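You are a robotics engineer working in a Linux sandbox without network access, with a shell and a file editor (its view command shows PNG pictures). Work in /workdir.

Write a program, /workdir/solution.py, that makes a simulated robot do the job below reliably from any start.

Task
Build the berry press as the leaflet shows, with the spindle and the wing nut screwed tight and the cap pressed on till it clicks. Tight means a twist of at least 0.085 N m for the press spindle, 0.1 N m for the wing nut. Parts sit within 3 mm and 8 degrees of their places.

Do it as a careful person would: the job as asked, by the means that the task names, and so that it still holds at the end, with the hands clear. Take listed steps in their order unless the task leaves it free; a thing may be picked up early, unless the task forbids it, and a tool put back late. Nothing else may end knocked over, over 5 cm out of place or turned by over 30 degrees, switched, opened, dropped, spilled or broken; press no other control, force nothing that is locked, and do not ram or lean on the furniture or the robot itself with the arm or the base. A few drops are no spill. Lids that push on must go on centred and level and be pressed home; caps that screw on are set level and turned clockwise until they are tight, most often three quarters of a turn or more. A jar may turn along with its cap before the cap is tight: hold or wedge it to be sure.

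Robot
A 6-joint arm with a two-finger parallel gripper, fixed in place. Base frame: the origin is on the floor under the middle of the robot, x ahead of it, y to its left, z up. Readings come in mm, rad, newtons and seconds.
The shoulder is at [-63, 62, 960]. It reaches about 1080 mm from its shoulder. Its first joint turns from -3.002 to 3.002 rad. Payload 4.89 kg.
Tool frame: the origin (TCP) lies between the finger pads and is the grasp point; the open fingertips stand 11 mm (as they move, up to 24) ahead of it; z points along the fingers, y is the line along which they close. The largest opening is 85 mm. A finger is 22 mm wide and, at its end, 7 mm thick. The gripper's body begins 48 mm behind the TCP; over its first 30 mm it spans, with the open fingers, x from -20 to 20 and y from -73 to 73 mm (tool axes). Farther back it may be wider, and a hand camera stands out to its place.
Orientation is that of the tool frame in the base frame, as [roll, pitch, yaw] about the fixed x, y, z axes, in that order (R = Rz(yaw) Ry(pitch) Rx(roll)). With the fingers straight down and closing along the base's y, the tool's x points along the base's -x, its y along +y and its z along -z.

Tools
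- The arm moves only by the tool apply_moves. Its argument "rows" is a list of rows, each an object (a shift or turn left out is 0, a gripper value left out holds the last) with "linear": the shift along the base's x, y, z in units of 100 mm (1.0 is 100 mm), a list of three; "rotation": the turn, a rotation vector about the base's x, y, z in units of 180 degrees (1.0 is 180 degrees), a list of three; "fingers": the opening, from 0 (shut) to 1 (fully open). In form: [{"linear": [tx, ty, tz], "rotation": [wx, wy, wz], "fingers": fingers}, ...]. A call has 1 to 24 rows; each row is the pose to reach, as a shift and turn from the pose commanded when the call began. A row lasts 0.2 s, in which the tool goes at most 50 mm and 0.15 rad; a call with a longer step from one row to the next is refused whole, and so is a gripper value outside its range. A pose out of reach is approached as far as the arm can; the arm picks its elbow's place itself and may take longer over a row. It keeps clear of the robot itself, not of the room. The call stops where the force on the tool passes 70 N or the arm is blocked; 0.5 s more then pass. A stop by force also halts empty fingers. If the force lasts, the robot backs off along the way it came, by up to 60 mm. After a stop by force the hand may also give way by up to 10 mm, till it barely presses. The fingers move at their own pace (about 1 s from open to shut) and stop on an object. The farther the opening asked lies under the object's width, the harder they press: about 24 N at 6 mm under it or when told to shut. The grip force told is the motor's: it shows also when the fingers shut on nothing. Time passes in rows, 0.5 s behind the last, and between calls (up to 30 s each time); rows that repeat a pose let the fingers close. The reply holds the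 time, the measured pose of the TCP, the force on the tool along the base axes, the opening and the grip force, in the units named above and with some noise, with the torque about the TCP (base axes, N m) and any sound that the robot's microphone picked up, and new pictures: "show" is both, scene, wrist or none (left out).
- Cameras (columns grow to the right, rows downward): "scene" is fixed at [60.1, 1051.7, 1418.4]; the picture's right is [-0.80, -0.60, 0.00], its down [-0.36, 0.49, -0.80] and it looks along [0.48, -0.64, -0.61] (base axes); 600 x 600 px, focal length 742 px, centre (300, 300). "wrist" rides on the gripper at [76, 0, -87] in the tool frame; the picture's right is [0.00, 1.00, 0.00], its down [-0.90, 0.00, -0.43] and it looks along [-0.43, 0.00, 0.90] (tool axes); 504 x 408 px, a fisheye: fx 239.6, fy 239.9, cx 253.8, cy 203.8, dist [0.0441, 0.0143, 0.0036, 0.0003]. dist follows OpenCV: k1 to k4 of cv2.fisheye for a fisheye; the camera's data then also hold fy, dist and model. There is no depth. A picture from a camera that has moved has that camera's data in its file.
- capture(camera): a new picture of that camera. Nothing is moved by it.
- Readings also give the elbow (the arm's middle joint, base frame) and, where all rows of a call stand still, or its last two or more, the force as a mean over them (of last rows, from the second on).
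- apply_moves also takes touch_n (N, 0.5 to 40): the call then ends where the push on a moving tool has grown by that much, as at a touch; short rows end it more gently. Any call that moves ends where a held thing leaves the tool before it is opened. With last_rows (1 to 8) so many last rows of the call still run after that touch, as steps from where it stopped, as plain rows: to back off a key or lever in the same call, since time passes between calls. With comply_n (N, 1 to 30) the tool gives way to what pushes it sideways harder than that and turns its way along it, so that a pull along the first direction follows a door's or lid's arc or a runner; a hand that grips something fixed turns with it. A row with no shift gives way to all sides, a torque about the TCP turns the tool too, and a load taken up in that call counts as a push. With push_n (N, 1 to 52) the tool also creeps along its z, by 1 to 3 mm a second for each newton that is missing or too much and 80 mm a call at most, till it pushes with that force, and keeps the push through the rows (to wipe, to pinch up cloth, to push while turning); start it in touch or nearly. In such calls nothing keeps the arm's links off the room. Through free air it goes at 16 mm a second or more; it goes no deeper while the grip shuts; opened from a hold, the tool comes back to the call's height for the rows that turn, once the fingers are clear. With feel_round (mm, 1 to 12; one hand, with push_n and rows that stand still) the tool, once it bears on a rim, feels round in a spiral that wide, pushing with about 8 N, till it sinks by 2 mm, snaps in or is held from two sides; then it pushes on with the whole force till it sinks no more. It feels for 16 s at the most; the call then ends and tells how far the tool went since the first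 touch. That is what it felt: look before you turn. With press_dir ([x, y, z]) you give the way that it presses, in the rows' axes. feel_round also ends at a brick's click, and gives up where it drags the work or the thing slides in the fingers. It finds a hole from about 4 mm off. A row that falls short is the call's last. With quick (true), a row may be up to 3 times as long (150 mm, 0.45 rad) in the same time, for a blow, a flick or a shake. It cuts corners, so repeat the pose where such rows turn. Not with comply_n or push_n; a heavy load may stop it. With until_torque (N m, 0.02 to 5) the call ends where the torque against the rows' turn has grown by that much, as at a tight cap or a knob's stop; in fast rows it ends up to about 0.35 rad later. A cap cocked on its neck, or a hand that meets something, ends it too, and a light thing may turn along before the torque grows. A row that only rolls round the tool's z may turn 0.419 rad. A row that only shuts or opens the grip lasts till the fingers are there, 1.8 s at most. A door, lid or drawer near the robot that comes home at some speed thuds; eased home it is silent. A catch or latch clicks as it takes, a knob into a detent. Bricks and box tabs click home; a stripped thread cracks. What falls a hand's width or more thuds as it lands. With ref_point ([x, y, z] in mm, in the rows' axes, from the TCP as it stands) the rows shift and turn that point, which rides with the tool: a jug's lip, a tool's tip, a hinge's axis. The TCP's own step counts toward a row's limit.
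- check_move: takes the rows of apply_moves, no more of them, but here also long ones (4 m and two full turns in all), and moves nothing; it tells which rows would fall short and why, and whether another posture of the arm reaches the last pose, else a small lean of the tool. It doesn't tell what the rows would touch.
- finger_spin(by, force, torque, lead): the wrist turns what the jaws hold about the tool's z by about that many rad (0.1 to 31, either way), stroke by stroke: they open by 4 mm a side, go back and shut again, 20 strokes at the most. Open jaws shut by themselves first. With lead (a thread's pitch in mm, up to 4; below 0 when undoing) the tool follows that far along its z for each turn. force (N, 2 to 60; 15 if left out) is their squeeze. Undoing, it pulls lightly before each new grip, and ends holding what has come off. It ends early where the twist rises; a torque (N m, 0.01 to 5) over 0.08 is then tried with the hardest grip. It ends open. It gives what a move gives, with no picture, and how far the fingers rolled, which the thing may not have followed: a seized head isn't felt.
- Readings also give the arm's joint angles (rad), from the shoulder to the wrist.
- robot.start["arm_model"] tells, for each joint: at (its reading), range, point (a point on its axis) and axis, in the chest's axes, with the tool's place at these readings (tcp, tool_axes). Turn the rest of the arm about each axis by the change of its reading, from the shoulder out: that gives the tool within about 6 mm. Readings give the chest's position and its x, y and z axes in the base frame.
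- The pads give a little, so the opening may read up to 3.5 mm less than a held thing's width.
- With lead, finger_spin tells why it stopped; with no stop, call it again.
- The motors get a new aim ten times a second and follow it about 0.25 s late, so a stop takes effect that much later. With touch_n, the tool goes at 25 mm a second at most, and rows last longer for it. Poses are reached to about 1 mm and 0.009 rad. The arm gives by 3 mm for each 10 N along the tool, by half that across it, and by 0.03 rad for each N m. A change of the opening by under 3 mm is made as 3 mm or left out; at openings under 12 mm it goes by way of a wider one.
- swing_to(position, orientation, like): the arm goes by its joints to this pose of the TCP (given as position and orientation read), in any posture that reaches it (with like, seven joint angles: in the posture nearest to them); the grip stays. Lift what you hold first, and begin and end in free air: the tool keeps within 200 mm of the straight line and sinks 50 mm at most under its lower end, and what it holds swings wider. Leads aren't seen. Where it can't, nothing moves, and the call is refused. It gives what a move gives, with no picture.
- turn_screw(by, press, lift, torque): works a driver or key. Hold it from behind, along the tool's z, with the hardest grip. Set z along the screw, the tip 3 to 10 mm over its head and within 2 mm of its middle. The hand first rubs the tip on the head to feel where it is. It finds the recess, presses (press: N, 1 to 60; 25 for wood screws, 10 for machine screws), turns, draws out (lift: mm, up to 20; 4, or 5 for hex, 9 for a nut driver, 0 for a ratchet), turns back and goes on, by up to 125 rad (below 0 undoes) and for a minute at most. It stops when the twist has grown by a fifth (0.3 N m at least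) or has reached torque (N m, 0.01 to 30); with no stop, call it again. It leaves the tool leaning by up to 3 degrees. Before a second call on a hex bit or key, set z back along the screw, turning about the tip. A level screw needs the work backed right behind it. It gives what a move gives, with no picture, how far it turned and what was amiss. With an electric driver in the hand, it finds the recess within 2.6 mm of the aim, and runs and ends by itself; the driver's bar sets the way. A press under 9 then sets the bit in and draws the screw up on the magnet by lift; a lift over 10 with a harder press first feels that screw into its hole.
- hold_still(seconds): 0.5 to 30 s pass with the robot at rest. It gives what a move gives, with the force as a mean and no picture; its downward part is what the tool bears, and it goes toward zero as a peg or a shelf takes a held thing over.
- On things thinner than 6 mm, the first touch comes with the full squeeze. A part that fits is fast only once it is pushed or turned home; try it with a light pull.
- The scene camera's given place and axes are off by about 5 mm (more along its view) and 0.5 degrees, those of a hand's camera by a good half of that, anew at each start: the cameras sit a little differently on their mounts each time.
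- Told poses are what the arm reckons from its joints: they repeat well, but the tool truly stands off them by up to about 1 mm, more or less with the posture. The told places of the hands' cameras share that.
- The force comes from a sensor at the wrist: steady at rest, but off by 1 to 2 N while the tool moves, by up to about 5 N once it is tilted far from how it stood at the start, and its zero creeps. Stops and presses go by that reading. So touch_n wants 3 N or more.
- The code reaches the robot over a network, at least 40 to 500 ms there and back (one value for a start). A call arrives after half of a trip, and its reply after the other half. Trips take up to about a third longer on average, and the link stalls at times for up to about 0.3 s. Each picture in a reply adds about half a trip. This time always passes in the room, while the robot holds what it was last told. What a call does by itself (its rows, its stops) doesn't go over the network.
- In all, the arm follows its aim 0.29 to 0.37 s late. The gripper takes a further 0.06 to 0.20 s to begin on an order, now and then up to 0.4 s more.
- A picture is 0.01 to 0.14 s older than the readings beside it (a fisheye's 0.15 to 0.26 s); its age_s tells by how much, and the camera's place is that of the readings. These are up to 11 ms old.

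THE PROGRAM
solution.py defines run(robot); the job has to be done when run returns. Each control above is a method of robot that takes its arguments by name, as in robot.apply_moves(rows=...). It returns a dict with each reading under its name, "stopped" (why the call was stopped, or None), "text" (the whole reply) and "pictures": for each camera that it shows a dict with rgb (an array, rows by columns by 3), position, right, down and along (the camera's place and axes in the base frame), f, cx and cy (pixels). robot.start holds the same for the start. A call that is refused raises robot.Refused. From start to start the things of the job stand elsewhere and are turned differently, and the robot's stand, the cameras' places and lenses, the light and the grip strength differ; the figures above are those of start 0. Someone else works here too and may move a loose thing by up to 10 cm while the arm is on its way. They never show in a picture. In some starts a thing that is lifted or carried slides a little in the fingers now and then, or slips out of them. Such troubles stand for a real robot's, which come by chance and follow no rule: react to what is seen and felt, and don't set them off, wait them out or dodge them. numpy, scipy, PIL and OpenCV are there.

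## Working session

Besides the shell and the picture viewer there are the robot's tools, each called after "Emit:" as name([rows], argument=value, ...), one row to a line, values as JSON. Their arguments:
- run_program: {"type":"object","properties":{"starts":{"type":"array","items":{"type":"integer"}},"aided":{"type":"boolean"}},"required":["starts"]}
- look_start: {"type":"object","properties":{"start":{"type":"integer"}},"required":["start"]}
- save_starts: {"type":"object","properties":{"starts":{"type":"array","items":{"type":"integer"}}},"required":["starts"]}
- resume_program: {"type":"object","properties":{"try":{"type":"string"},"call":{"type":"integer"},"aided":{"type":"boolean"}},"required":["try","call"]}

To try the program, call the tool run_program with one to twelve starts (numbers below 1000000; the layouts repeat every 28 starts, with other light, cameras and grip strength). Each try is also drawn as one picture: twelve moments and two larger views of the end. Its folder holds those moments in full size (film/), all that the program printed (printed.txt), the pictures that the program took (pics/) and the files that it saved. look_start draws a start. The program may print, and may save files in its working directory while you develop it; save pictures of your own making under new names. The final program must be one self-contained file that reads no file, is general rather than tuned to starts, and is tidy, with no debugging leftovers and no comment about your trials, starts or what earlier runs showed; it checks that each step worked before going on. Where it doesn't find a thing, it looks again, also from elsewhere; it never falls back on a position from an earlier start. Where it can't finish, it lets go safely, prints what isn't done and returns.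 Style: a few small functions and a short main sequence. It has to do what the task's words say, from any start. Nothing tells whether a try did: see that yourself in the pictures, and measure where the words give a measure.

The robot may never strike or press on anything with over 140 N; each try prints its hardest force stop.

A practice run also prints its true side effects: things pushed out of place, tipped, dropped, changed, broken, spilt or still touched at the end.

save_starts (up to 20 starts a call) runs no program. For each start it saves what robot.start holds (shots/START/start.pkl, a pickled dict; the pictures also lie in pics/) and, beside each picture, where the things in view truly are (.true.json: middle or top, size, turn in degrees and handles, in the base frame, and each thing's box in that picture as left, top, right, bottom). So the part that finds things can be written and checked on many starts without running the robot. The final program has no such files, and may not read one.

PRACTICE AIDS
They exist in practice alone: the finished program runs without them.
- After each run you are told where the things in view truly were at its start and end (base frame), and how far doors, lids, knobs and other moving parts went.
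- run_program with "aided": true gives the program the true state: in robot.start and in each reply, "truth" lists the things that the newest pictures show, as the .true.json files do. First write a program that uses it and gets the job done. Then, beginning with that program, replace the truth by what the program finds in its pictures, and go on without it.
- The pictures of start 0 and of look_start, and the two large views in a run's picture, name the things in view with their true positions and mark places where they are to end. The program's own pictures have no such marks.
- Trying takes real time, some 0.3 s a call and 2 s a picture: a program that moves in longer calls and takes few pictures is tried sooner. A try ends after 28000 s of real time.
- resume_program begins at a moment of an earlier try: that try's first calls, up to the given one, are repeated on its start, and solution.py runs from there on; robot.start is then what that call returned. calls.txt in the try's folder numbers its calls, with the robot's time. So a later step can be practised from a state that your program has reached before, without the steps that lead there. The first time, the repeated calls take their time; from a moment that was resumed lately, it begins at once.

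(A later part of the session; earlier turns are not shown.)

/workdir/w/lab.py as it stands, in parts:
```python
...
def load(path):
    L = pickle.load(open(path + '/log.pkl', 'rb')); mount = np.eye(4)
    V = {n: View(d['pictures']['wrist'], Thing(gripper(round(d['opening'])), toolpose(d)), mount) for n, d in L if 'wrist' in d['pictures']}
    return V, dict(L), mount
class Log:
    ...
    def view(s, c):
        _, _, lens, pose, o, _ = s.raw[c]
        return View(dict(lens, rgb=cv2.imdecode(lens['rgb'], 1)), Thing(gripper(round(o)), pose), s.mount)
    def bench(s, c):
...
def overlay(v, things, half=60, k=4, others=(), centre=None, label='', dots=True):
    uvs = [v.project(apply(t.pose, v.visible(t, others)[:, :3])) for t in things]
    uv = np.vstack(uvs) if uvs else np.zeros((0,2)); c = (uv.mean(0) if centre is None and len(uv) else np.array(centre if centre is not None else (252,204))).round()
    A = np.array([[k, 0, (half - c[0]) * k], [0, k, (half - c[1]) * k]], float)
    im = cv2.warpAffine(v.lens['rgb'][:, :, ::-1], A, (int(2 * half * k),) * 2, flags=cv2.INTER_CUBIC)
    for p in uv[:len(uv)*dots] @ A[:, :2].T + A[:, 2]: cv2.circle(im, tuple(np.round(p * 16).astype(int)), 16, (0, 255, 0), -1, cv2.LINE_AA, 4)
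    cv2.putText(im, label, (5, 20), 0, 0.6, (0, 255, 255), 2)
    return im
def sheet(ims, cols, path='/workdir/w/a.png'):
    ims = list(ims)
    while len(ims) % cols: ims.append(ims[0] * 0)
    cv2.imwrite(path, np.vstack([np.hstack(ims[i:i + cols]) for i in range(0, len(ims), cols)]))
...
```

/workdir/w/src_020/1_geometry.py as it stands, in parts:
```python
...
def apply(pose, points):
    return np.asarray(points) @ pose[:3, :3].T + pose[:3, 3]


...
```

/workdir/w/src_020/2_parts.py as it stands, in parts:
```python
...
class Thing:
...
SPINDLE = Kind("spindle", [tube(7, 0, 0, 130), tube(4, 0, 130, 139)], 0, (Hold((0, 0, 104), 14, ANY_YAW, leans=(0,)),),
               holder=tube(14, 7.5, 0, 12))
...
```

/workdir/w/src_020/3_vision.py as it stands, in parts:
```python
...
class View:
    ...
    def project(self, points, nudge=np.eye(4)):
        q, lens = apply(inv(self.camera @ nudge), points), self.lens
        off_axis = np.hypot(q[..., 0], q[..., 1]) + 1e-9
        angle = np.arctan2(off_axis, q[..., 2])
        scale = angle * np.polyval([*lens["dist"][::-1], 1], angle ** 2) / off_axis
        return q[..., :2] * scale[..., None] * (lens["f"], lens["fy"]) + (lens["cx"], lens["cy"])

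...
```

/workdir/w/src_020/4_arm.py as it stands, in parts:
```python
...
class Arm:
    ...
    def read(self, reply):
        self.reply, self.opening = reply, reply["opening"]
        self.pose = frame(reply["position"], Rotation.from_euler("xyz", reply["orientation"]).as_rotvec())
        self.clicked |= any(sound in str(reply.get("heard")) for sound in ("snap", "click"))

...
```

```bash
cd /workdir && cat src/3_vision.py
```

```text
# ---------------------------------------------------------------- seeing

class View:
    """A wrist picture, with the camera's pose and a map of its edges."""

    def __init__(self, picture, hand, mount):
        self.lens, self.hand, self.mount = picture, hand, mount
        self.told = np.eye(4)
        axes = np.column_stack([picture["right"], picture["down"], picture["along"]])
        self.told[:3, :3], self.told[:3, 3] = Rotation.from_matrix(axes).as_matrix(), picture["position"]
        self.image = cv2.GaussianBlur(picture["rgb"].astype(np.float32), (0, 0), 0.7)
        gx, gy = (cv2.Sobel(self.image, -1, *order, scale=1 / 8) for order in ((1, 0), (0, 1)))
        doubled = (gx * gx - gy * gy).sum(2) + 2j * (gx * gy).sum(2)
        crest = abs(doubled) / (cv2.dilate(abs(doubled), np.ones((3, 3))) + 1)
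        doubled *= crest / (abs(doubled) + 80)
        self.edge_map = np.dstack([doubled.real, doubled.imag])

    @property
    def camera(self):
        return self.told @ self.mount

    def project(self, points, nudge=np.eye(4)):
        q, lens = apply(inv(self.camera @ nudge), points), self.lens
        off_axis = np.hypot(q[..., 0], q[..., 1]) + 1e-9
        angle = np.arctan2(off_axis, q[..., 2])
        scale = angle * np.polyval([*lens["dist"][::-1], 1], angle ** 2) / off_axis
        return q[..., :2] * scale[..., None] * (lens["f"], lens["fy"]) + (lens["cx"], lens["cy"])

    def in_frame(self, pixels):
        size = np.array(self.image.shape[1::-1])
        offset = pixels - size / 2
        return (abs(offset) < size / 2 - 4).all(-1) & (norm(offset, axis=-1) < 0.51 * size[0])

    def visible(self, thing, others=()):
        """The thing's edge samples, in its own frame, that nothing hides; foreshortened edges get fewer."""
        eye = self.camera[:3, 3]
        edges = own_edges(thing.kind, apply(inv(thing.pose), eye))
        points = apply(thing.pose, edges[:, :3])
        rays = points - eye
        lengths = norm(np.cross(edges[:, 3:] @ thing.pose[:3, :3].T, rays), axis=1) / norm(rays, axis=1)
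        seen = self.in_frame(self.project(points)) & (np.diff(np.cumsum(lengths).round(), prepend=0) > 0)
        ray = thing.at - eye
        for other in (self.hand, *others):
            nearest = eye + ray * np.clip((other.at - eye) @ ray / (ray @ ray), 0, 1)
            if norm(other.at - nearest) > other.kind.radius + thing.kind.radius:
                continue
            back = inv(other.pose)
            for solid in other.kind.solids:
                seen[seen] = ~solid.hides(apply(back, points[seen]), apply(back, eye))
        return edges[seen]

    def trace(self, pose, edges):
        """Where the edge samples fall in the picture, and their normals there."""
        pixels = self.project(apply(pose, edges[:, :3]))
        along = self.project(apply(pose, edges[:, :3] + 0.2 * edges[:, 3:])) - pixels
        return pixels, along[:, ::-1] * (-1, 1) / (norm(along, axis=1)[:, None] + 1e-9)

    def best_shift(self, pixels, normals, slide):
        """The shift, of up to slide pixels, that lays an outline best on the picture's edges."""
        pixels, normals = (a[::1 + len(a) // 300] for a in (pixels, normals))
        shifts = np.mgrid[-slide:slide + 1, -slide:slide + 1].reshape(2, -1).T
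        support = (sample(self.edge_map, pixels + shifts[:, None]) * doubled_angle(normals)).sum((1, 2))
        support = cv2.GaussianBlur(support.reshape(2 * slide + 1, -1), (0, 0), 1.0).ravel()
        return shifts[np.argmax(support * (1 - 0.1 * norm(shifts, axis=1) / max(slide, 1)))]

    def snap(self, pose, edges, reach, slide):
        """The picture's edges nearest to the model's: their pixels, normals and weights."""
        pixels, normals = self.trace(pose, edges)
        pixels += self.best_shift(pixels, normals, slide)
        steps = np.arange(-reach - 1, reach + 1.01, 0.25)
        line = pixels[:, None] + normals[:, None] * steps[:, None]
        profile = sum(sample(self.image, line + k * normals[:, None, ::-1] * (1, -1)) for k in (-1, 0, 1)) / 3
        slope = norm(profile[:, 4:] - profile[:, :-4], axis=2)
        before, here, after, steps = slope[:, :-2], slope[:, 1:-1], slope[:, 2:], steps[3:-3]
        peaks = np.sqrt(here) * (here >= before) * (here > after)
        pick = np.arange(len(edges)), np.argmax(peaks * np.exp(-(steps / reach) ** 2), 1)
        fine = (before - after)[pick] / np.minimum((before + after - 2 * here)[pick], -1e-6) / 8
        weights = (peaks[pick] / 4.5).clip(0, 1) ** 2 * 100 / (len(edges) + 30)
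        return pixels + normals * (steps[pick[1]] + fine.clip(-0.25, 0.25))[:, None], normals, weights

    def shown(self, pose, edges):
        """For each edge sample, how well the picture shows an edge that runs the same way (-1 to 1), and that way."""
        pixels, normals = self.trace(pose, edges)
        ways = doubled_angle(normals)
        return (sample(self.edge_map, pixels[None])[0] * ways).sum(1), ways

    def support(self, pose, edges):
        """How many of the samples the picture shows; what lines of one direction alone give doesn't count."""
        shown, ways = self.shown(pose, edges)
        return shown.sum() - norm((shown - shown.mean()) @ ways)


def sample(image, pixels):
    return cv2.remap(image, pixels.astype(np.float32), None, cv2.INTER_CUBIC)


def doubled_angle(v):
    return np.stack([v[..., 0] ** 2 - v[..., 1] ** 2, 2 * v[..., 0] * v[..., 1]], -1) / ((v ** 2).sum(-1) + 1e-9)[..., None]


def own_edges(kind, eye):
    edges = np.vstack([solid.edges(eye) for solid in kind.solids])
    for solid in kind.solids:
        edges = edges[~solid.hides(edges[:, :3], eye)]
    return edges


def sightings(views, thing, others):
    return [(view, edges) for view in views if len(edges := view.visible(thing, others))]


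def rated(views, thing, others=()):
    """The thing, scored by how much of its outline the pictures show."""
    seen = sightings(views, thing, others)
    shown = sum(view.support(thing.pose, edges) for view, edges in seen)
    return Thing(thing.kind, thing.pose, shown / (sum(len(edges) for _, edges in seen) + 5))


def best(things):
    return max(things, key=lambda thing: thing.score)


def nudged(pose, step):
    """The pose shifted by step[:3] and turned by step[3:6] hundredths of a radian, in the base's axes."""
    return frame(pose[:3, 3] + step[:3], step[3:6] / 100) @ shifted(pose, -pose[:3, 3])


def fit(views, thing, freedom, others=(), slide=6, mount_freedom=0.0):
    """The thing at the pose that fits the pictures best. freedom: how far each of nudged's steps may go."""
    spread = np.r_[freedom, np.zeros(6) + mount_freedom].astype(float)
    x, free, mount = np.zeros(12), np.flatnonzero(spread), views[0].mount
    for reach, slide in ((1, slide), (3, slide // 2), (2.5, 0), (2, 0), (1.5, 0)):
        pose = nudged(thing.pose, x)
        seen = sightings(views, Thing(thing.kind, pose), others)
        if not seen:
            return Thing(thing.kind, thing.pose, 0.0)
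        found = [view.snap(pose, edges, reach, slide) for view, edges in seen]
        weights = np.concatenate([weight for _, _, weight in found])

        def misses(step):
            at, nudge = nudged(thing.pose, x + step), frame(step[6:9], step[9:] / 100)
            return np.concatenate([((view.project(apply(at, edges[:, :3]), nudge) - pixels) * normals).sum(1)
                                   for (view, edges), (pixels, normals, _) in zip(seen, found)])

        miss = misses(np.zeros(12))
        slopes = np.column_stack([misses(0.1 * np.eye(12)[k]) - miss for k in free]) / 0.1
        prior, step = 1 / spread[free] ** 2, np.zeros(12)
        for tolerance in np.geomspace(reach + slide, reach / 3, 10):
            trust = slopes.T * weights / (1 + ((miss + slopes @ step[free]) / tolerance) ** 2)
            step[free] = -np.linalg.solve(trust @ slopes + np.diag(prior), trust @ miss + prior * x[free])
        x += step
        if np.any(mount_freedom):
            mount[:] = mount @ frame(step[6:9], step[9:] / 100)
    return rated(views, Thing(thing.kind, nudged(thing.pose, x)), others)


class Sweep:
    """The edges that some pictures show in level slices of a region, for sliding a part's outline over."""
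    CELL = 2.0

    def __init__(self, views, low, high):
        self.views, self.slices = views, {}
        lines = [a + self.CELL * np.arange((b - a) // (4 * self.CELL) * 4) for a, b in zip(low, high)]
        self.grid = np.dstack(np.meshgrid(*lines, indexing="ij"))

    def slice(self, z):
        z = self.CELL * round(z / self.CELL)
        if z not in self.slices:
            size = self.grid.shape[1::-1]
            points = np.pad(cv2.resize(self.grid, None, fx=0.25, fy=0.25), ((0, 0), (0, 0), (0, 1)), constant_values=z)
            total, weights = 0, 0.15
            for view in self.views:
                pixels, ray = view.project(points), view.camera[:3, 3] - points
                weight = view.in_frame(pixels) * (pixels[..., 1] < 232) * (ray[..., 2] / norm(ray, axis=2)).clip(0) ** 4
                flat = sample(view.image, cv2.resize(pixels, size))
                gx, gy = (cv2.Sobel(flat, -1, *order, scale=1 / 8) for order in ((0, 1), (1, 0)))
                doubled = np.dstack([(gx * gx - gy * gy).sum(2), 2 * (gx * gy).sum(2)])
                weight = cv2.resize(weight.astype(np.float32), size)[..., None]
                total, weights = total + weight * doubled / (norm(doubled, axis=2)[..., None] + 100), weights + weight
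            self.slices[z] = total / weights
        return self.slices[z]

    def scores(self, kind, pose):
        """How well the outline from above fits, with the pose shifted to each cell."""
        edges = own_edges(kind, 1e4 * pose[2, :3])
        edges = edges[abs(edges[:, 3:] @ pose[2, :3]) < 0.8]
        points = apply(pose, edges[:, :3])
        edges, points = (a[::1 + len(a) // 100] for a in (edges, points))
        votes = -doubled_angle((edges[:, 3:] @ pose[:3, :3].T)[:, :2]).astype(np.float32)
        total = np.zeros(self.grid.shape[:2], np.float32)
        for point, vote in zip(points, votes):
            i, j = np.round(point[:2] / self.CELL).astype(int)
            cut = self.slice(point[2])[max(i, 0):len(total) + min(i, 0), max(j, 0):total.shape[1] + min(j, 0)]
            total[max(-i, 0):, max(-j, 0):][:len(cut), :cut.shape[1]] += cut[..., 0] * vote[0] + cut[..., 1] * vote[1]
        return total / len(points)

    def candidates(self, kind, poses, count, others=()):
        scores = np.array([self.scores(kind, pose) for pose in poses])
        top = scores.max(0)
        peaks = sorted(map(tuple, np.argwhere(top == cv2.dilate(top, np.ones((9, 9))))), key=lambda cell: -top[cell])
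        things = (Thing(kind, shifted(poses[scores[:, i, j].argmax()], (*self.grid[i, j], 0)), top[i, j]) for i, j in peaks)
        return list(islice((thing for thing in things if not any(overlap(thing, other) for other in others)), count))


def fit_pan(views, guess, others=(), mount_freedom=0.0):
    """The pan near the guess: first its rings, then the turn that suits its sockets, then its spout."""
    rings = Thing(Kind("rings", PAN.solids[:2]), guess.pose)
    pose = fit(views, rings, (9, 9, 0.3, 0, 0, 0), others, 14, mount_freedom).pose
    for turns in (np.radians(np.arange(-18, 18, 1.5)), np.arange(10) * PI / 5):
        pose = best(rated(views[:3], Thing(guess.kind, pose @ spin(turn)), others) for turn in turns).pose
    return fit(views, Thing(guess.kind, pose), (2, 2, 0.3, 0, 0, 3), others, 0, mount_freedom)


def calibrate(views, guess):
    """The pan's pose; the camera's mount, which the views share, is corrected along with it."""
    mount, trials = views[0].mount, []
    for ahead in range(-15, 16, 5):
        mount[:] = frame((0, 0, ahead))
        trials.append((fit_pan(views, guess, (), (3, 3, 3, 0.6, 0.6, 0.6)), mount.copy()))
    pan, mount[:] = max(trials, key=lambda trial: trial[0].score)
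    return pan


def nearest_views(views, thing, count=3):
    def distance(view):
        pixel = view.project(thing.at + 20 * UP)
        return norm(view.camera[:3, 3] - thing.at) + 1e3 * (not view.in_frame(pixel) or pixel[1] > 235)
    return sorted(views, key=distance)[:count]


@lru_cache
def in_holder(kind):
    return Kind(kind.name, kind.solids + [kind.holder], kind.period) if kind.holder else kind


def resting_poses(kind):
    turns = np.arange(0, kind.period, PI / 24) if kind.period else [0]
    levels = [BOARD_TOP] if kind.holder or kind.name == PAN.name else [TABLE_TOP, BOARD_TOP]
    leaning = [spin(turn) @ frame((0, 0, TABLE_TOP + 6), (lean, 0, 0)) for lean in kind.leans for turn in np.arange(8) * PI / 4]
    lying = [frame((0, 0, TABLE_TOP + 5 + kind.points[:, 0].max()), turn * UP) @ frame(turn=(0, PI / 2, 0))
             for turn in np.arange(12 * kind.topples) * PI / 12]
    return [frame((0, 0, z), turn * UP) for z in levels for turn in turns] + leaning + lying


def settled(thing):
    """The thing resting flat on the table or the board."""
    pose = frame(thing.at, thing.heading * UP) @ frame(turn=(0, thing.toppled * PI / 2, 0))
    low = apply(pose, thing.kind.points)[:, 2].min()
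    return Thing(thing.kind, raised(pose, min(TABLE_TOP - low, BOARD_TOP - low, key=abs)))


def tell_ends(views, cap):
    """The cap with its ends the right way round: the open one has a dark middle."""
    def facing(view, pose):
        ray = pose[:3, 3] - view.camera[:3, 3]
        return ray @ pose[:3, 2] / norm(ray)

    end_for_end = frame(CAP.points[:, 2].max() * UP, (0, PI, 0))
    view, pose = max(product(views, (cap.pose, cap.pose @ end_for_end)), key=lambda pair: facing(*pair))
    middle, face = (np.median(sample(view.image, view.project(apply(pose, np.insert(ring(radius), 2, 0, 1)))[None]))
                    for radius in (2, 7.5))
    return Thing(CAP, pose if middle < 0.75 * face else pose @ end_for_end, cap.score)


def fit_resting(views, guess, others, slide=3):
    """The part near the guess: flat on the table or the board, unless it fits clearly better tilted."""
    def fit_flat(start, slide):
        return fit(views, start, (5, 5, 0.3, 0, 0, 8 * start.has_heading), others, slide)

    def fit_free(start):
        return fit(views, start, (5, 5, 4, 12, 12, 8 * start.has_heading), others, slide)

    kind, level = guess.kind, frame(guess.at, yaw_of(guess.pose) * UP)
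    if guess.points[:, 2].min() > BOARD_TOP + 15:
        return fit_free(guess)
    if kind.holder:
        found = fit_flat(Thing(in_holder(kind), raised(level, BOARD_TOP - level[2, 3])), slide)
        return Thing(kind, found.pose, found.score)
    if kind.topples:
        ways = [Thing(kind, pose) for pose in resting_poses(kind)[::2]]
        ways = [settled(Thing(kind, shifted(way.pose, guess.middle - way.middle))) for way in ways]
        guess = best(fit_flat(way, slide) for way in ways)
    leaning = [level @ spin(k * PI / 2) @ frame((0, 0, TABLE_TOP + 6 - level[2, 3]), (lean, 0, 0))
               for lean in kind.leans for k in range(4)]
    free = best(fit_free(Thing(kind, pose)) for pose in [guess.pose] + leaning)
    flat = fit_flat(settled(free), 2)
    found = flat if flat.score > 0.85 * free.score else free
    return tell_ends(views, found) if kind is CAP else found
```

```bash
cd /workdir && cat src/4_arm.py src/5_bench.py; cat w/trace.py w/lab.py mk.sh
```

```text
# ---------------------------------------------------------------- the arm

DOWN = frame(turn=(0, PI, 0))
SHOULDER = np.array([60.0, 0.0, 960.0])     # on the first joint's axis


class Trouble(Exception):
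    """A step did not work out, but may be tried again."""


class Stuck(Exception):
    """The job can't go on."""


def tool(at, yaw, lean=(0, 0, 0)):
    return frame(at, lean) @ spin(yaw) @ DOWN


def bearing(point):
    """The way that the arm faces when its wrist is over this point."""
    x, y = point[:2] - SHOULDER[:2]
    return np.arctan2(y, x) - np.arcsin(min(133.3 / np.hypot(x, y), 1))


def wrist_of(pose):
    """The wrist's pose for a pose of the tool: x along its middle joint's axis, y along its first's."""
    centre = pose[:3, 3] - 242 * pose[:3, 2]
    level = frame(centre, bearing(centre) * UP)
    return level @ frame(turn=(0, np.arctan2(-level[:3, 0] @ pose[:3, 2], -pose[2, 2]), 0))


def strain(pose):
    """A cost under 4 for poses that the arm reaches with ease, rising steeply toward its limits."""
    wrist = wrist_of(pose)
    stretch = norm(apply(wrist, (-99.7, -133.3, 0)) - SHOULDER)
    roll = abs(np.arctan2(wrist[:3, 0] @ pose[:3, 1], -wrist[:3, 0] @ pose[:3, 0]))
    return max(stretch - 793, 175 - stretch, 0) ** 2 + 2e3 * max(roll - 2.6, 0) + roll


def between(start, goal, step=45, turn=0.135):
    """Evenly spaced poses up to the goal; the hand rolls the way that its last joint allows."""
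    ends = []
    for pose in (start, goal):
        facing = bearing(pose[:3, 3])
        ends.append(np.r_[pose[:3, 3], facing + wrap(yaw_of(pose @ DOWN) - facing), lean_of(-pose[:3, 2])])
    change = ends[1] - ends[0]
    count = int(np.ceil(max(norm(change[:3]) / step, norm(change[3:]) / turn, 1)))
    return [tool(q[:3], q[3], q[4:]) for q in np.linspace(*ends, count + 1)[1:]]


def viewpoint(point, offset):
    """A pose from which the point lies at this offset in the tool's axes, leaning outward if it is far."""
    poses = [tool(point, bearing(point)) @ frame(turn=(0, -lean, 0)) @ frame(-np.array(offset))
             for lean in np.arange(0, 0.8, 0.1)]
    return min(poses, key=lambda pose: strain(pose) + 50 * (1 + pose[2, 2]))


class Arm:
    """The robot, moved by poses in the base frame."""

    def __init__(self, robot):
        self.robot, self.mount, self.clicked = robot, np.eye(4), False
        self.read(robot.start)
        self.aim = self.pose

    def read(self, reply):
        self.reply, self.opening = reply, reply["opening"]
        self.pose = frame(reply["position"], Rotation.from_euler("xyz", reply["orientation"]).as_rotvec())
        self.clicked |= any(sound in str(reply.get("heard")) for sound in ("snap", "click"))

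    def call(self, control, **arguments):
        """Runs a control that moves the tool as it sees fit."""
        self.read(getattr(self.robot, control)(**arguments))
        self.aim = self.pose

    def follow(self, path, opening=None, **options):
        """Runs along the poses; tells whether it came to their end."""
        fingers = {} if opening is None else {"fingers": min(opening, 85) / 85}
        for first in range(0, len(path), 24):
            poses = path[first:first + 24]
            rows = [dict(linear=list((pose[:3, 3] - self.aim[:3, 3]) / 100),
                         rotation=list(turn_of(pose @ inv(self.aim)) / PI), **fingers) for pose in poses]
            self.call("apply_moves", rows=rows, **options)
            miss = inv(poses[-1]) @ self.pose
            shift, turn = norm(miss[:3, 3]), norm(turn_of(miss))
            if self.reply["stopped"]:
                return False
            if shift < 1.5 and turn < 0.02:
                self.aim = poses[-1] @ frame(miss[:3, 3] / 2, turn_of(miss) / 2)
            elif first + 24 < len(path) and (shift > 30 or turn > 0.1):
                return False
        return True

    def move(self, goal, opening=None, step=45, turn=0.135, **options):
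        return self.follow(between(self.aim, goal, step, turn) + [goal], opening, **options)

    def feel_to(self, goal):
        """Moves gently till the goal or a touch; tells how far above the goal it is then."""
        self.move(goal, step=3.5, touch_n=4)
        return self.pose[2, 3] - goal[2, 3]

    def press(self, force, **options):
        self.call("apply_moves", rows=[{}] * 8, push_n=force, **options)

    def set_fingers(self, opening):
        self.follow([self.aim], opening)

    def view(self):
        picture = self.robot.capture(camera="wrist")["pictures"]["wrist"]
        return View(picture, Thing(gripper(round(self.opening)), self.pose), self.mount)


# ---------------------------------------------------------------- the bench

WORK_AREA = (200, -100), (790, 1000)
SURVEYS = ([(400, y) for y in range(850, 0, -160)] + [(560, y) for y in range(110, 800, 160)],
           [(600, y) for y in range(830, 0, -160)] + [(360, y) for y in range(110, 950, 160)])
SURE = 0.2      # the score from which a thing counts as found
SEEN = 0.12     # the score from which it counts as seen where it was expected
SLACK = 14      # how much wider than a part the fingers open


@dataclass(eq=False)
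class Load(Thing):
    """The part in the hand, with its pose in the tool's frame."""
    width: float = 0.0
    as_taken: np.ndarray = None     # its pose before any sliding
    taken_at: np.ndarray = None     # the tool's pose then


def on_board(pose):
    return frame((*pose[:2, 3], BOARD_TOP), yaw_of(pose) * UP)


class Bench:
    """What is known of the things on the bench, and the ways to move and look among them."""

    def __init__(self, robot):
        self.arm = Arm(robot)
        self.board = self.leaflet = self.load = None
        self.pan = None     # with all that has been built into it
        self.loose = []

    def things(self, but=None):
        return [thing for thing in [self.pan] + self.loose if thing not in (None, but)]

    def build_in(self, part, seat):
        self.loose.remove(part)
        self.pan.kind = Kind(PAN.name, self.pan.kind.solids + [solid.placed(seat) for solid in part.kind.solids], PAN.period)

    def carried(self, pose):
        return [Thing(self.load.kind, pose @ self.load.pose)] if self.load else []

    def unload(self):
        """Counts the part in the hand as loose again, where it is now."""
        self.loose += self.carried(self.arm.pose)
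        self.load = None

    def gaps(self, pose, opening, enough, but=None):
        """The room between the hand, with its load, and each thing."""
        hand = [Thing(gripper(round(opening)), pose), Thing(CAMERA, pose), Thing(WRIST, wrist_of(pose))] + self.carried(pose)
        around = filter(None, [TABLE, self.board, self.leaflet] + self.things(but))
        return np.array([min(gap(part, thing, enough) for part in hand) for thing in around])

    def free_place(self, part):
        """A place on the board, near the part, with room round it."""
        places = apply(self.board.pose, [(x, y, 10) for x in range(-100, 51, 25) for y in range(-325, 326, 25)])
        taken = np.vstack([thing.points for thing in self.things(but=part)])
        return min(places, key=lambda place: norm(place - part.at) - 9 * min(norm(taken - place, axis=1).min(), 90))

    def headroom(self, pose, opening, room):
        """How far the hand has to go up from this pose to have that much room."""
        return next((lift for lift in range(0, 200, 10) if self.gaps(raised(pose, lift), opening, room).min() >= room), 200)

    def rise(self):
        arm = self.arm
        arm.move(raised(arm.aim, self.headroom(arm.aim, arm.opening, 15)), step=20)

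    def travel(self, goal, opening=None):
        """Goes to the goal over whatever stands in the way."""
        arm = self.arm
        path = [arm.aim] + between(arm.aim, goal, 40, 0.4)
        heights = np.array([pose[2, 3] for pose in path])
        for k, pose in enumerate(path[1:-1], 1):
            if lift := self.headroom(pose, max(opening or 0, arm.opening), 18):
                heights[k - 1:k + 2] = heights[k - 1:k + 2].clip(pose[2, 3] + lift)
        heights = np.minimum(np.maximum.accumulate(heights), np.maximum.accumulate(heights[::-1])[::-1])
        path = [raised(pose, height - pose[2, 3]) for pose, height in zip(path, heights)]
        corners = [arm.aim, path[0]] + path + [path[-1], goal]
        rows = [pose for start, end in zip(corners, corners[1:]) for pose in between(start, end)]
        arrived = arm.follow(rows, opening)
        self.check_load()
        if not arrived or norm(arm.pose[:3, 3] - goal[:3, 3]) > 8:
            raise Trouble(f"the arm stopped on its way ({arm.reply['stopped']})")

    def check_load(self):
        if self.load and self.arm.opening < self.load.width - 5:
            self.unload()
            part = self.loose[-1]
            part.pose = on_board(part.pose)
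            raise Trouble(f"the {part.kind.name} slipped out of the fingers")

    def back_off(self):
        """After a mishap: lets go of what isn't being carried, and gets clear."""
        if not self.load:
            self.arm.set_fingers(self.arm.opening + SLACK)
        self.rise()

    def view_from(self, pose):
        self.travel(raised(pose, self.headroom(pose, 85, 25)), None if self.load else 85)
        return self.arm.view()

    def close_views(self, thing):
        points = thing.points
        middle, height = (points.min(0) + points.max(0)) / 2, np.ptp(points[:, 2])
        poses = [viewpoint(middle, (20, side, 65 + height / 2)) for side in (-45, 45)]
        return [self.view_from(pose) for pose in sorted(poses, key=lambda pose: norm(pose[:3, 3] - self.arm.aim[:3, 3]))]

    def survey(self, places):
        return [self.view_from(viewpoint(np.array([x, y, BOARD_TOP]), (35, 0, 215))) for x, y in places]

    def find_pan(self, sweep):
        """Looks at the pan from all round, which also tells how the camera sits on its mount."""
        guess = sweep.candidates(PAN, resting_poses(PAN), 1, [self.leaflet])[0]
        stations = (40, 155, 2.4, 0), (20, 165, 0.8, 0), (-15, 155, 0, 0.5), (60, 155, -0.8, 0), (0, 155, -2.4, 0)
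        poses = [frame(guess.at, (bearing(guess.at) + yaw) * UP) @ frame((ahead, 0, height), (0, -lean, 0)) @ DOWN
                 for ahead, height, yaw, lean in stations]
        pan = calibrate([self.view_from(pose) for pose in poses], guess)
        return pan if pan.score > SURE else None

    def find_board(self, sweep):
        poses = [frame((0, 0, TABLE_TOP), turn * UP) for turn in np.radians(np.arange(-5, 5.1, 0.5))]
        self.board = best(fit(sweep.views, guess, (3, 3, 0, 0, 0, 1), (), 2) for guess in sweep.candidates(BOARD, poses, 6))
        self.leaflet = Thing(LEAFLET, self.board.pose @ frame((148, 0, 0)))

    def search(self, sweep, wanted, but=None):
        """The likeliest places for so many parts of each wanted kind, clear of the board and the other things."""
        others = [self.leaflet] + [thing for thing in self.things(but) if thing.score > SEEN]
        fits = [fit_resting(nearest_views(sweep.views, guess), Thing(kind, guess.pose), others) for kind, count in wanted.items()
                for guess in sweep.candidates(in_holder(kind), resting_poses(kind), 3 * count + 4, others)]
        found, missing = [], dict(wanted)
        for thing in sorted(fits, key=lambda thing: -thing.score):
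            sunk = self.board.kind.solids[0].distance(apply(inv(self.board.pose), thing.points)).min() < -6
            if missing[thing.kind] and not sunk and not any(overlap(thing, other) for other in others + found):
                found.append(thing)
                missing[thing.kind] -= 1
        return found

    def take_stock(self):
        """Finds the board, the pan and the parts; looks a second time, from elsewhere, if any is in doubt."""
        views = []
        for places in SURVEYS:
            views += self.survey(places)
            if not self.pan:
                sweep = Sweep(views, *WORK_AREA)
                self.find_board(sweep)
                self.pan = self.find_pan(sweep)
            sweep, self.loose = Sweep(views, *WORK_AREA), []
            self.find_board(sweep)
            for wanted in KIT:
                self.loose += self.search(sweep, wanted)
            if self.pan and sum(part.score > SURE for part in self.loose) == sum(sum(wanted.values()) for wanted in KIT):
                return
        if not self.pan:
            raise Stuck("the pan was not found")

    def measure(self, thing):
        """Measures a thing from close by, if two pictures in a row show it at the same place."""
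        views = self.close_views(thing)
        others = self.things(but=thing) + self.carried(self.arm.pose)
        found = fit_pan(views, thing, others) if thing is self.pan else fit_resting(views, thing, others, 8)
        if found.score < SURE or min(rated([view], found, others).score for view in views) < 0.45 * found.score:
            return False
        thing.pose, thing.score = found.pose, found.score
        return True

    def locate(self, thing):
        """Measures where a thing is now; if it isn't there, looks round the place and then everywhere."""
        for places in (None, None, *SURVEYS):
            if self.measure(thing):
                return
            middle = thing.at[:2]
            area = WORK_AREA if places else (middle - 150, middle + 150)
            sweep = Sweep(self.survey(places or middle + [(-60, -70), (40, 0), (-60, 70)]), *area)
            thing.pose = best(self.search(sweep, {thing.kind: 1}, thing) or [thing]).pose
        if not self.measure(thing):
            raise Stuck(f"the {thing.kind.name} was not found")

    def has_stayed(self, thing, view):
        """Whether a new picture shows the thing where it was measured."""
        others = self.things(but=thing) + self.carried(self.arm.pose)
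        found = fit([view], thing, (3, 3, 0, 0, 0, 4 * thing.has_heading), others, 6)
        sight = thing.middle - view.camera[:3, 3]
        return found.score > SEEN and norm(np.cross(found.points - thing.points, sight), axis=1).max() < 2.5 * norm(sight)


# ======== DEV TRACE ========
import pickle as _pk, time as _tm, traceback as _tb, builtins as _bi
_LOG, _S = [], dict(built=[], fit=None, n=0, t=0.0, calls=0)
np.set_printoptions(precision=1, suppress=True, linewidth=200)
def _p(*a): _bi.print(f"[{_S['t']:6.1f} c{_S['calls']}]", *a)
def _d(t): return f"{t.kind.name} {t.at.round(1)} yaw {np.degrees(yaw_of(t.pose)):.1f} tilt {np.degrees(norm(lean_of(t.pose[:3,2]))):.1f} s {t.score:.2f}"
def _m(a, b):
    m = inv(a) @ b
    return f"d{m[:3,3].round(1)} r{np.degrees(turn_of(m)).round(1)}"
def _wrap(owner, name, after):
    get, put = (owner.get, owner.__setitem__) if isinstance(owner, dict) else (lambda n: getattr(owner, n), lambda n, v: setattr(owner, n, v))
    f = get(name)
    def g(*a, **k):
        r = f(*a, **k); after(r, *a, **k); return r
    put(name, g)
_G = globals()
_wrap(_G, 'fit', lambda r, views, thing, *a, **k: _S.update(fit=(thing.pose.copy(), r)))
def _lastfit(): return f"{_m(_S['fit'][0], _S['fit'][1].pose)} s {_S['fit'][1].score:.2f}"
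def _call(r, arm, control, **k):
    y = arm.reply; _S['t'] = y['time']; _S['calls'] += 1
    _LOG.append(('call', _S['calls'], control, {a: b for a, b in k.items() if a != 'rows'}, {a: b for a, b in y.items() if a not in ('pictures', 'truth')}))
    if y['stopped'] and 'touch_n' not in k or y.get('heard') or control != 'apply_moves' or 'push_n' in k:
        _p('   call', control, {a: b for a, b in k.items() if a != 'rows'}, 'stopped:', y['stopped'], 'heard:', y.get('heard'), y['position'], 'F', y['wrist_force'], 'T', y['torque'], 'o', y['opening'],
           [l for l in y['text'].split('\n') if l.split(':')[0] not in y and l.strip() and l.strip()[0] not in '[]'])
_wrap(Arm, 'call', _call)
def _view(v, arm):
    _S['calls'] += 1; _S['n'] += 1; b = _S.get('bench')
    state = dict(mount=arm.mount.copy(), board=b.board and b.board.pose, pan=b.pan and b.pan.pose, loose=[(t.kind.name, t.pose) for t in b.loose],
                 built=list(_S['built']), truth=_S.get('truth'), load=b.load and (b.load.kind.name, b.load.pose, b.load.width, b.load.taken_at, b.load.as_taken))
    _LOG.append(('view', _S['calls'], dict(v.lens, rgb=cv2.imencode('.png', v.lens['rgb'])[1]), arm.pose, arm.opening, state))
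_wrap(Arm, 'view', _view)
_wrap(Bench, '__init__', lambda r, b, robot: _S.update(bench=b))
def _stock(r, b):
    _p('stock', _d(b.board), '|', _d(b.pan), 'mount', b.arm.mount[:3, 3], turn_of(b.arm.mount) * 100)
    _p('   staves', ' '.join(f'{t.score:.2f}' for t in b.loose if t.kind is STAVE))
    for t in b.loose:
        if t.kind is not STAVE: _p('  ', _d(t))
_wrap(Bench, 'take_stock', _stock)
_measure = Bench.measure
def _meas(b, thing):
    old = thing.pose; sc = []; r0 = _G['rated']
    def rr(views, *a):
        t = r0(views, *a)
        if len(views) == 1: sc.append(round(float(t.score), 2))
        return t
    _G['rated'] = rr
    try: ok = _measure(b, thing)
    finally: _G['rated'] = r0
    _p('measure', ok, _lastfit()[-4:], _d(thing), _m(old, thing.pose), sc); return ok
Bench.measure = _meas
_wrap(Bench, 'has_stayed', lambda r, b, t, v: _p('  stayed', t.kind.name, r, _lastfit()))
def _ml(r, load, v):
    b = _S['bench']
    t = b.carried(b.arm.pose)[0]; t = Thing(t.kind, b.arm.pose @ b.load.as_taken); mid = apply(t.pose, [0, 0, t.kind.points[:, 2].max() / 2]); tr = ''
    for x in _S.get('truth') or []:
        if t.kind.name in x['name'] and norm(mid - x['centre']) < 20: tr = f"TRUE {(x['centre'] - mid) @ b.arm.pose[:3, :3]} tilt {x['tilt']} (nom {np.degrees(norm(lean_of(t.pose[:3,2]))):.0f})"
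    _p('  load', _m(b.load.as_taken, r), 'o', b.arm.opening, tr)
_wrap(_G, 'measure_load', _ml)
_wrap(Bench, 'build_in', lambda r, b, part, seat: _S['built'].append((part.kind.name, seat)))
class _Proxy:
    def __init__(s, robot): s._r = robot
    def __getattr__(s, n): return getattr(s._r, n)
    def capture(s, **k):
        r = s._r.capture(**k); _S['truth'] = r.get('truth'); return r
_wrap(_G, 'sits_at', lambda r, b, part, seat: _p('  SITS', part.kind.name, r, _lastfit()))
_wrap(_G, 'choose_grip', lambda r, b, part, seat: _p('  grip w', r[2], *['yaw %.0f lean %.0f gap %.1f |' % (np.degrees(yaw_of(g @ DOWN)), np.degrees(norm(lean_of(-g[:3, 2]))), b.gaps(g, r[2] + SLACK, 10, part).min()) for g in r[:2]]))
_wrap(Arm, 'feel_to', lambda r, arm, goal: _p('  feel', round(r, 1), 'touch' if arm.reply['stopped'] else '', (arm.pose - goal)[:2, 3], 'F', arm.reply['wrist_force'], 'o', arm.opening))
_run = run
def run(robot):
    t0 = _tm.process_time()
    try: _run(_Proxy(robot))
    except Exception: _tb.print_exc(file=__import__('sys').stdout)
    _p('cpu', round(_tm.process_time() - t0), 'views', _S['n'])
    _pk.dump(_LOG, open('log.pkl', 'wb'))
import glob, pickle, time, sys
exec(''.join(open(f).read() for f in sorted(glob.glob('/workdir/src/[0-9]*.py'))))
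np.set_printoptions(precision=2, suppress=True, linewidth=170)
KINDS={k.name:k for k in [k for g in KIT for k in g]+[PAN]}
def toolpose(d):
    T = np.eye(4); T[:3,:3] = Rotation.from_euler('xyz', d['orientation']).as_matrix(); T[:3,3] = d['position']; return T
def load(path):
    L = pickle.load(open(path + '/log.pkl', 'rb')); mount = np.eye(4)
    V = {n: View(d['pictures']['wrist'], Thing(gripper(round(d['opening'])), toolpose(d)), mount) for n, d in L if 'wrist' in d['pictures']}
    return V, dict(L), mount
class Log:
        L = pickle.load(open('/workdir/runs/' + path + '/log.pkl', 'rb'))
        s.raw = {e[1]: e for e in L if e[0] == 'view'}; s.calls = {e[1]: e for e in L if e[0] == 'call'}; s.ids = list(s.raw)
        s.mount = s.raw[s.ids[-1]][5]['mount'].copy()
    def view(s, c):
        _, _, lens, pose, o, _ = s.raw[c]
        return View(dict(lens, rgb=cv2.imdecode(lens['rgb'], 1)), Thing(gripper(round(o)), pose), s.mount)
    def bench(s, c):
        _, _, _, pose, o, st = s.raw[c]; b = Bench.__new__(Bench)
        b.arm = type('A', (), dict(pose=pose, aim=pose, opening=o))()
        b.board = None if st['board'] is None else Thing(BOARD, st['board']); b.leaflet = b.board and Thing(LEAFLET, b.board.pose @ frame((148, 0, 0)))
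        b.pan = None if st['pan'] is None else Thing(PAN, st['pan'])
        b.loose = [Thing(KINDS[n], p) for n, p in st['loose']]
        for n, p in st['built']: b.loose.append(Thing(KINDS[n], p)); b.build_in(b.loose[-1], p)
        b.truth = st.get('truth')
        l = st['load']; b.load = l and Load(KINDS[l[0]], l[1], width=l[2], taken_at=l[3], as_taken=l[4] if len(l) > 4 else l[1])
        return b
def overlay(v, things, half=60, k=4, others=(), centre=None, label='', dots=True):
    uvs = [v.project(apply(t.pose, v.visible(t, others)[:, :3])) for t in things]
    uv = np.vstack(uvs) if uvs else np.zeros((0,2)); c = (uv.mean(0) if centre is None and len(uv) else np.array(centre if centre is not None else (252,204))).round()
    A = np.array([[k, 0, (half - c[0]) * k], [0, k, (half - c[1]) * k]], float)
    im = cv2.warpAffine(v.lens['rgb'][:, :, ::-1], A, (int(2 * half * k),) * 2, flags=cv2.INTER_CUBIC)
    for p in uv[:len(uv)*dots] @ A[:, :2].T + A[:, 2]: cv2.circle(im, tuple(np.round(p * 16).astype(int)), 16, (0, 255, 0), -1, cv2.LINE_AA, 4)
    cv2.putText(im, label, (5, 20), 0, 0.6, (0, 255, 255), 2)
    return im
def sheet(ims, cols, path='/workdir/w/a.png'):
    ims = list(ims)
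    while len(ims) % cols: ims.append(ims[0] * 0)
    cv2.imwrite(path, np.vstack([np.hstack(ims[i:i + cols]) for i in range(0, len(ims), cols)]))
def desc(t): return f"{t.kind.name:8s} {t.at.round(1)} yaw {np.degrees(yaw_of(t.pose)):6.1f} tilt {np.degrees(norm(lean_of(t.pose[:3,2]))):4.1f} s {t.score:.2f}"
def dm(a, b):
    m = inv(a) @ b
    return f"d{m[:3,3].round(1)} r{np.degrees(turn_of(m)).round(1)}"
#!/bin/bash
cd /workdir; cat src/[0-9]*.py > solution.py; [ "$1" = final ] || cat w/trace.py $1 >> solution.py; python3 -m pyflakes solution.py 2>/dev/null; python3 -c "import ast;ast.parse(open('/workdir/solution.py').read())"; wc -l solution.py
```

```bash
cd /workdir && grep -h "feel_round" runs/*/printed.txt | cut -c1-420 | tail -12; echo; grep -n -i "slipped\|Trying again" runs/01[7-9]*/printed.txt runs/020*/printed.txt | cut -c1-200; ls runs | tr '\n' ' '
```

```text
[1162.5 c395]    call apply_moves {'push_n': 10, 'feel_round': 4, 'press_dir': [0, 0, -1]} stopped: None heard: None [477.7, 596.2, 850.6] F [-1.0, -3.5, 5.6] T [0.06, -0.02, -0.08] o 12.0 []
[1181.4 c397]    call apply_moves {'push_n': 10, 'feel_round': 4, 'press_dir': [0, 0, -1]} stopped: None heard: None [477.0, 596.7, 850.6] F [-1.5, -4.3, 6.1] T [0.03, -0.05, -0.13] o 12.0 []
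[1200.3 c399]    call apply_moves {'push_n': 10, 'feel_round': 4, 'press_dir': [0, 0, -1]} stopped: None heard: None [472.9, 593.0, 849.3] F [2.1, -2.0, 4.1] T [0.13, 0.01, -0.04] o 12.0 []
[ 267.7 c129]    call apply_moves {'push_n': 10, 'press_dir': [0, 0, -1], 'feel_round': 4} stopped: stopped in row 8: it sank and bears again, or is held from two sides; the commanded pose is now the measured one heard: None [383.4, 512.3, 853.3] F [0.0, -0.6, 1.6] T [0.06, -0.01, 0.01] o 8.9 []
[ 356.5 c173]    call apply_moves {'push_n': 10, 'press_dir': [0, 0, -1], 'feel_round': 4} stopped: stopped in row 8: it sank and bears again, or is held from two sides; the commanded pose is now the measured one heard: None [334.3, 590.0, 853.6] F [-0.5, -0.8, 1.9] T [0.06, -0.06, 0.0] o 8.9 []
[ 412.5 c195]    call apply_moves {'push_n': 10, 'press_dir': [0, 0, -1], 'feel_round': 4} stopped: None heard: None [311.2, 540.2, 853.3] F [3.9, -1.1, 6.9] T [0.04, -0.32, -0.04] o 8.9 []
[ 190.3 c88]    call apply_moves {'push_n': 10, 'press_dir': [0, 0, -1], 'feel_round': 4} stopped: stopped in row 8: it sank and bears again, or is held from two sides; the commanded pose is now the measured one heard: None [270.3, 521.9, 854.2] F [0.7, 0.5, 0.7] T [-0.04, 0.09, 0.01] o 8.8 []
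[ 357.7 c168]    call apply_moves {'push_n': 10, 'press_dir': [0, 0, -1], 'feel_round': 4} stopped: None heard: None [267.8, 549.5, 852.8] F [9.4, 4.6, 8.2] T [0.05, -0.41, 0.11] o 8.8 []
[ 831.6 c341]    call apply_moves {'push_n': 10, 'press_dir': [0, 0, -1], 'feel_round': 4} stopped: stopped in row 8: it sank and bears again, or is held from two sides; the commanded pose is now the measured one heard: None [316.4, 534.0, 891.1] F [1.4, 1.3, 0.5] T [-0.03, 0.04, -0.01] o 28.1 []
[ 249.1 c110]    call apply_moves {'push_n': 10, 'press_dir': [0, 0, -1], 'feel_round': 4} stopped: None heard: None [327.8, 514.7, 853.0] F [-2.1, 1.6, 10.8] T [0.26, 0.08, 0.0] o 8.9 []
[ 406.5 c193]    call apply_moves {'push_n': 10, 'press_dir': [0, 0, -1], 'feel_round': 4} stopped: stopped in row 8: it sank and bears again, or is held from two sides; the commanded pose is now the measured one heard: None [312.2, 541.6, 853.8] F [-0.6, -0.9, 1.9] T [0.12, -0.02, 0.02] o 8.9 []
[ 571.0 c276]    call apply_moves {'push_n': 10, 'press_dir': [0, 0, -1], 'feel_round': 4} stopped: None heard: None [360.9, 554.6, 908.1] F [0.1, -1.1, 7.4] T [0.04, -0.01, 0.01] o 13.7 []

runs/017_start3/printed.txt:40:Trying again: the stave is not at its seat.
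runs/017_start3/printed.txt:136:Trying again: the hoop is not at its seat.
runs/017_start3/printed.txt:155:Trying again: the hoop did not go in.
runs/017_start3/printed.txt:168:Trying again: the hoop did not go in.
runs/017_start3/printed.txt:181:Trying again: the hoop did not go in.
runs/017_start3/printed.txt:196:Trying again: the hoop did not go in.
runs/018_start0/printed.txt:126:Trying again: the spindle could not be lined up.
runs/018_start0/printed.txt:137:Trying again: the spindle could not be lined up.
runs/018_start0/printed.txt:148:Trying again: the spindle could not be lined up.
runs/018_start22/printed.txt:153:Trying again: the washer has moved.
runs/018_start22/printed.txt:157:Trying again: the washer has moved.
runs/018_start22/printed.txt:160:Trying again: the arm stopped on its way (None).
runs/018_start22/printed.txt:164:Trying again: the washer has moved.
runs/018_start22/printed.txt:168:Trying again: the washer has moved.
runs/018_start22/printed.txt:172:Trying again: the washer has moved.
runs/020_start10/printed.txt:122:Trying again: the plate slipped out of the fingers.
runs/020_start11/printed.txt:143:Trying again: the fingers missed the washer.
003_start0 004_start18 005_start18 006_start18 007_start18 008_start18 009_start18 010_start18 011_start18 012_start18 013_start18 014_start18 015_start18 016_start1 016_start11 016_start2 016_start3 016_start4 016_start8 017_start0 017_start22 017_start3 018_start0 018_start22 018_start3 019_start10 019_start20 019_start21 019_start22 019_start23 019_start26 020_start10 020_start11 020_start19 020_start20 020_start22 020_start4 
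```

```bash
cd /workdir && cat > w/t30.py <<'E'
exec(open('/workdir/w/lab.py').read())
ims=[]
for r in ['020_start22','020_start20','020_start10','020_start11','020_start4','020_start19']:
    L=Log(r)
    c=[c for c in L.ids if L.raw[c][5]['load'] and L.raw[c][5]['load'][0]=='spindle'][0]
    v=L.view(c); b=L.bench(c); T=v.hand.pose@b.load.as_taken
    ims.append(overlay(v,[],half=30,k=7,centre=v.project(apply(T,[0,0,8])),label=r))
    A=overlay(v,[Thing(SPINDLE,T)],half=30,k=7,centre=v.project(apply(T,[0,0,8])),label=r)
sheet(ims,3)
E
python3 w/t30.py
```

```text
(no output)
```

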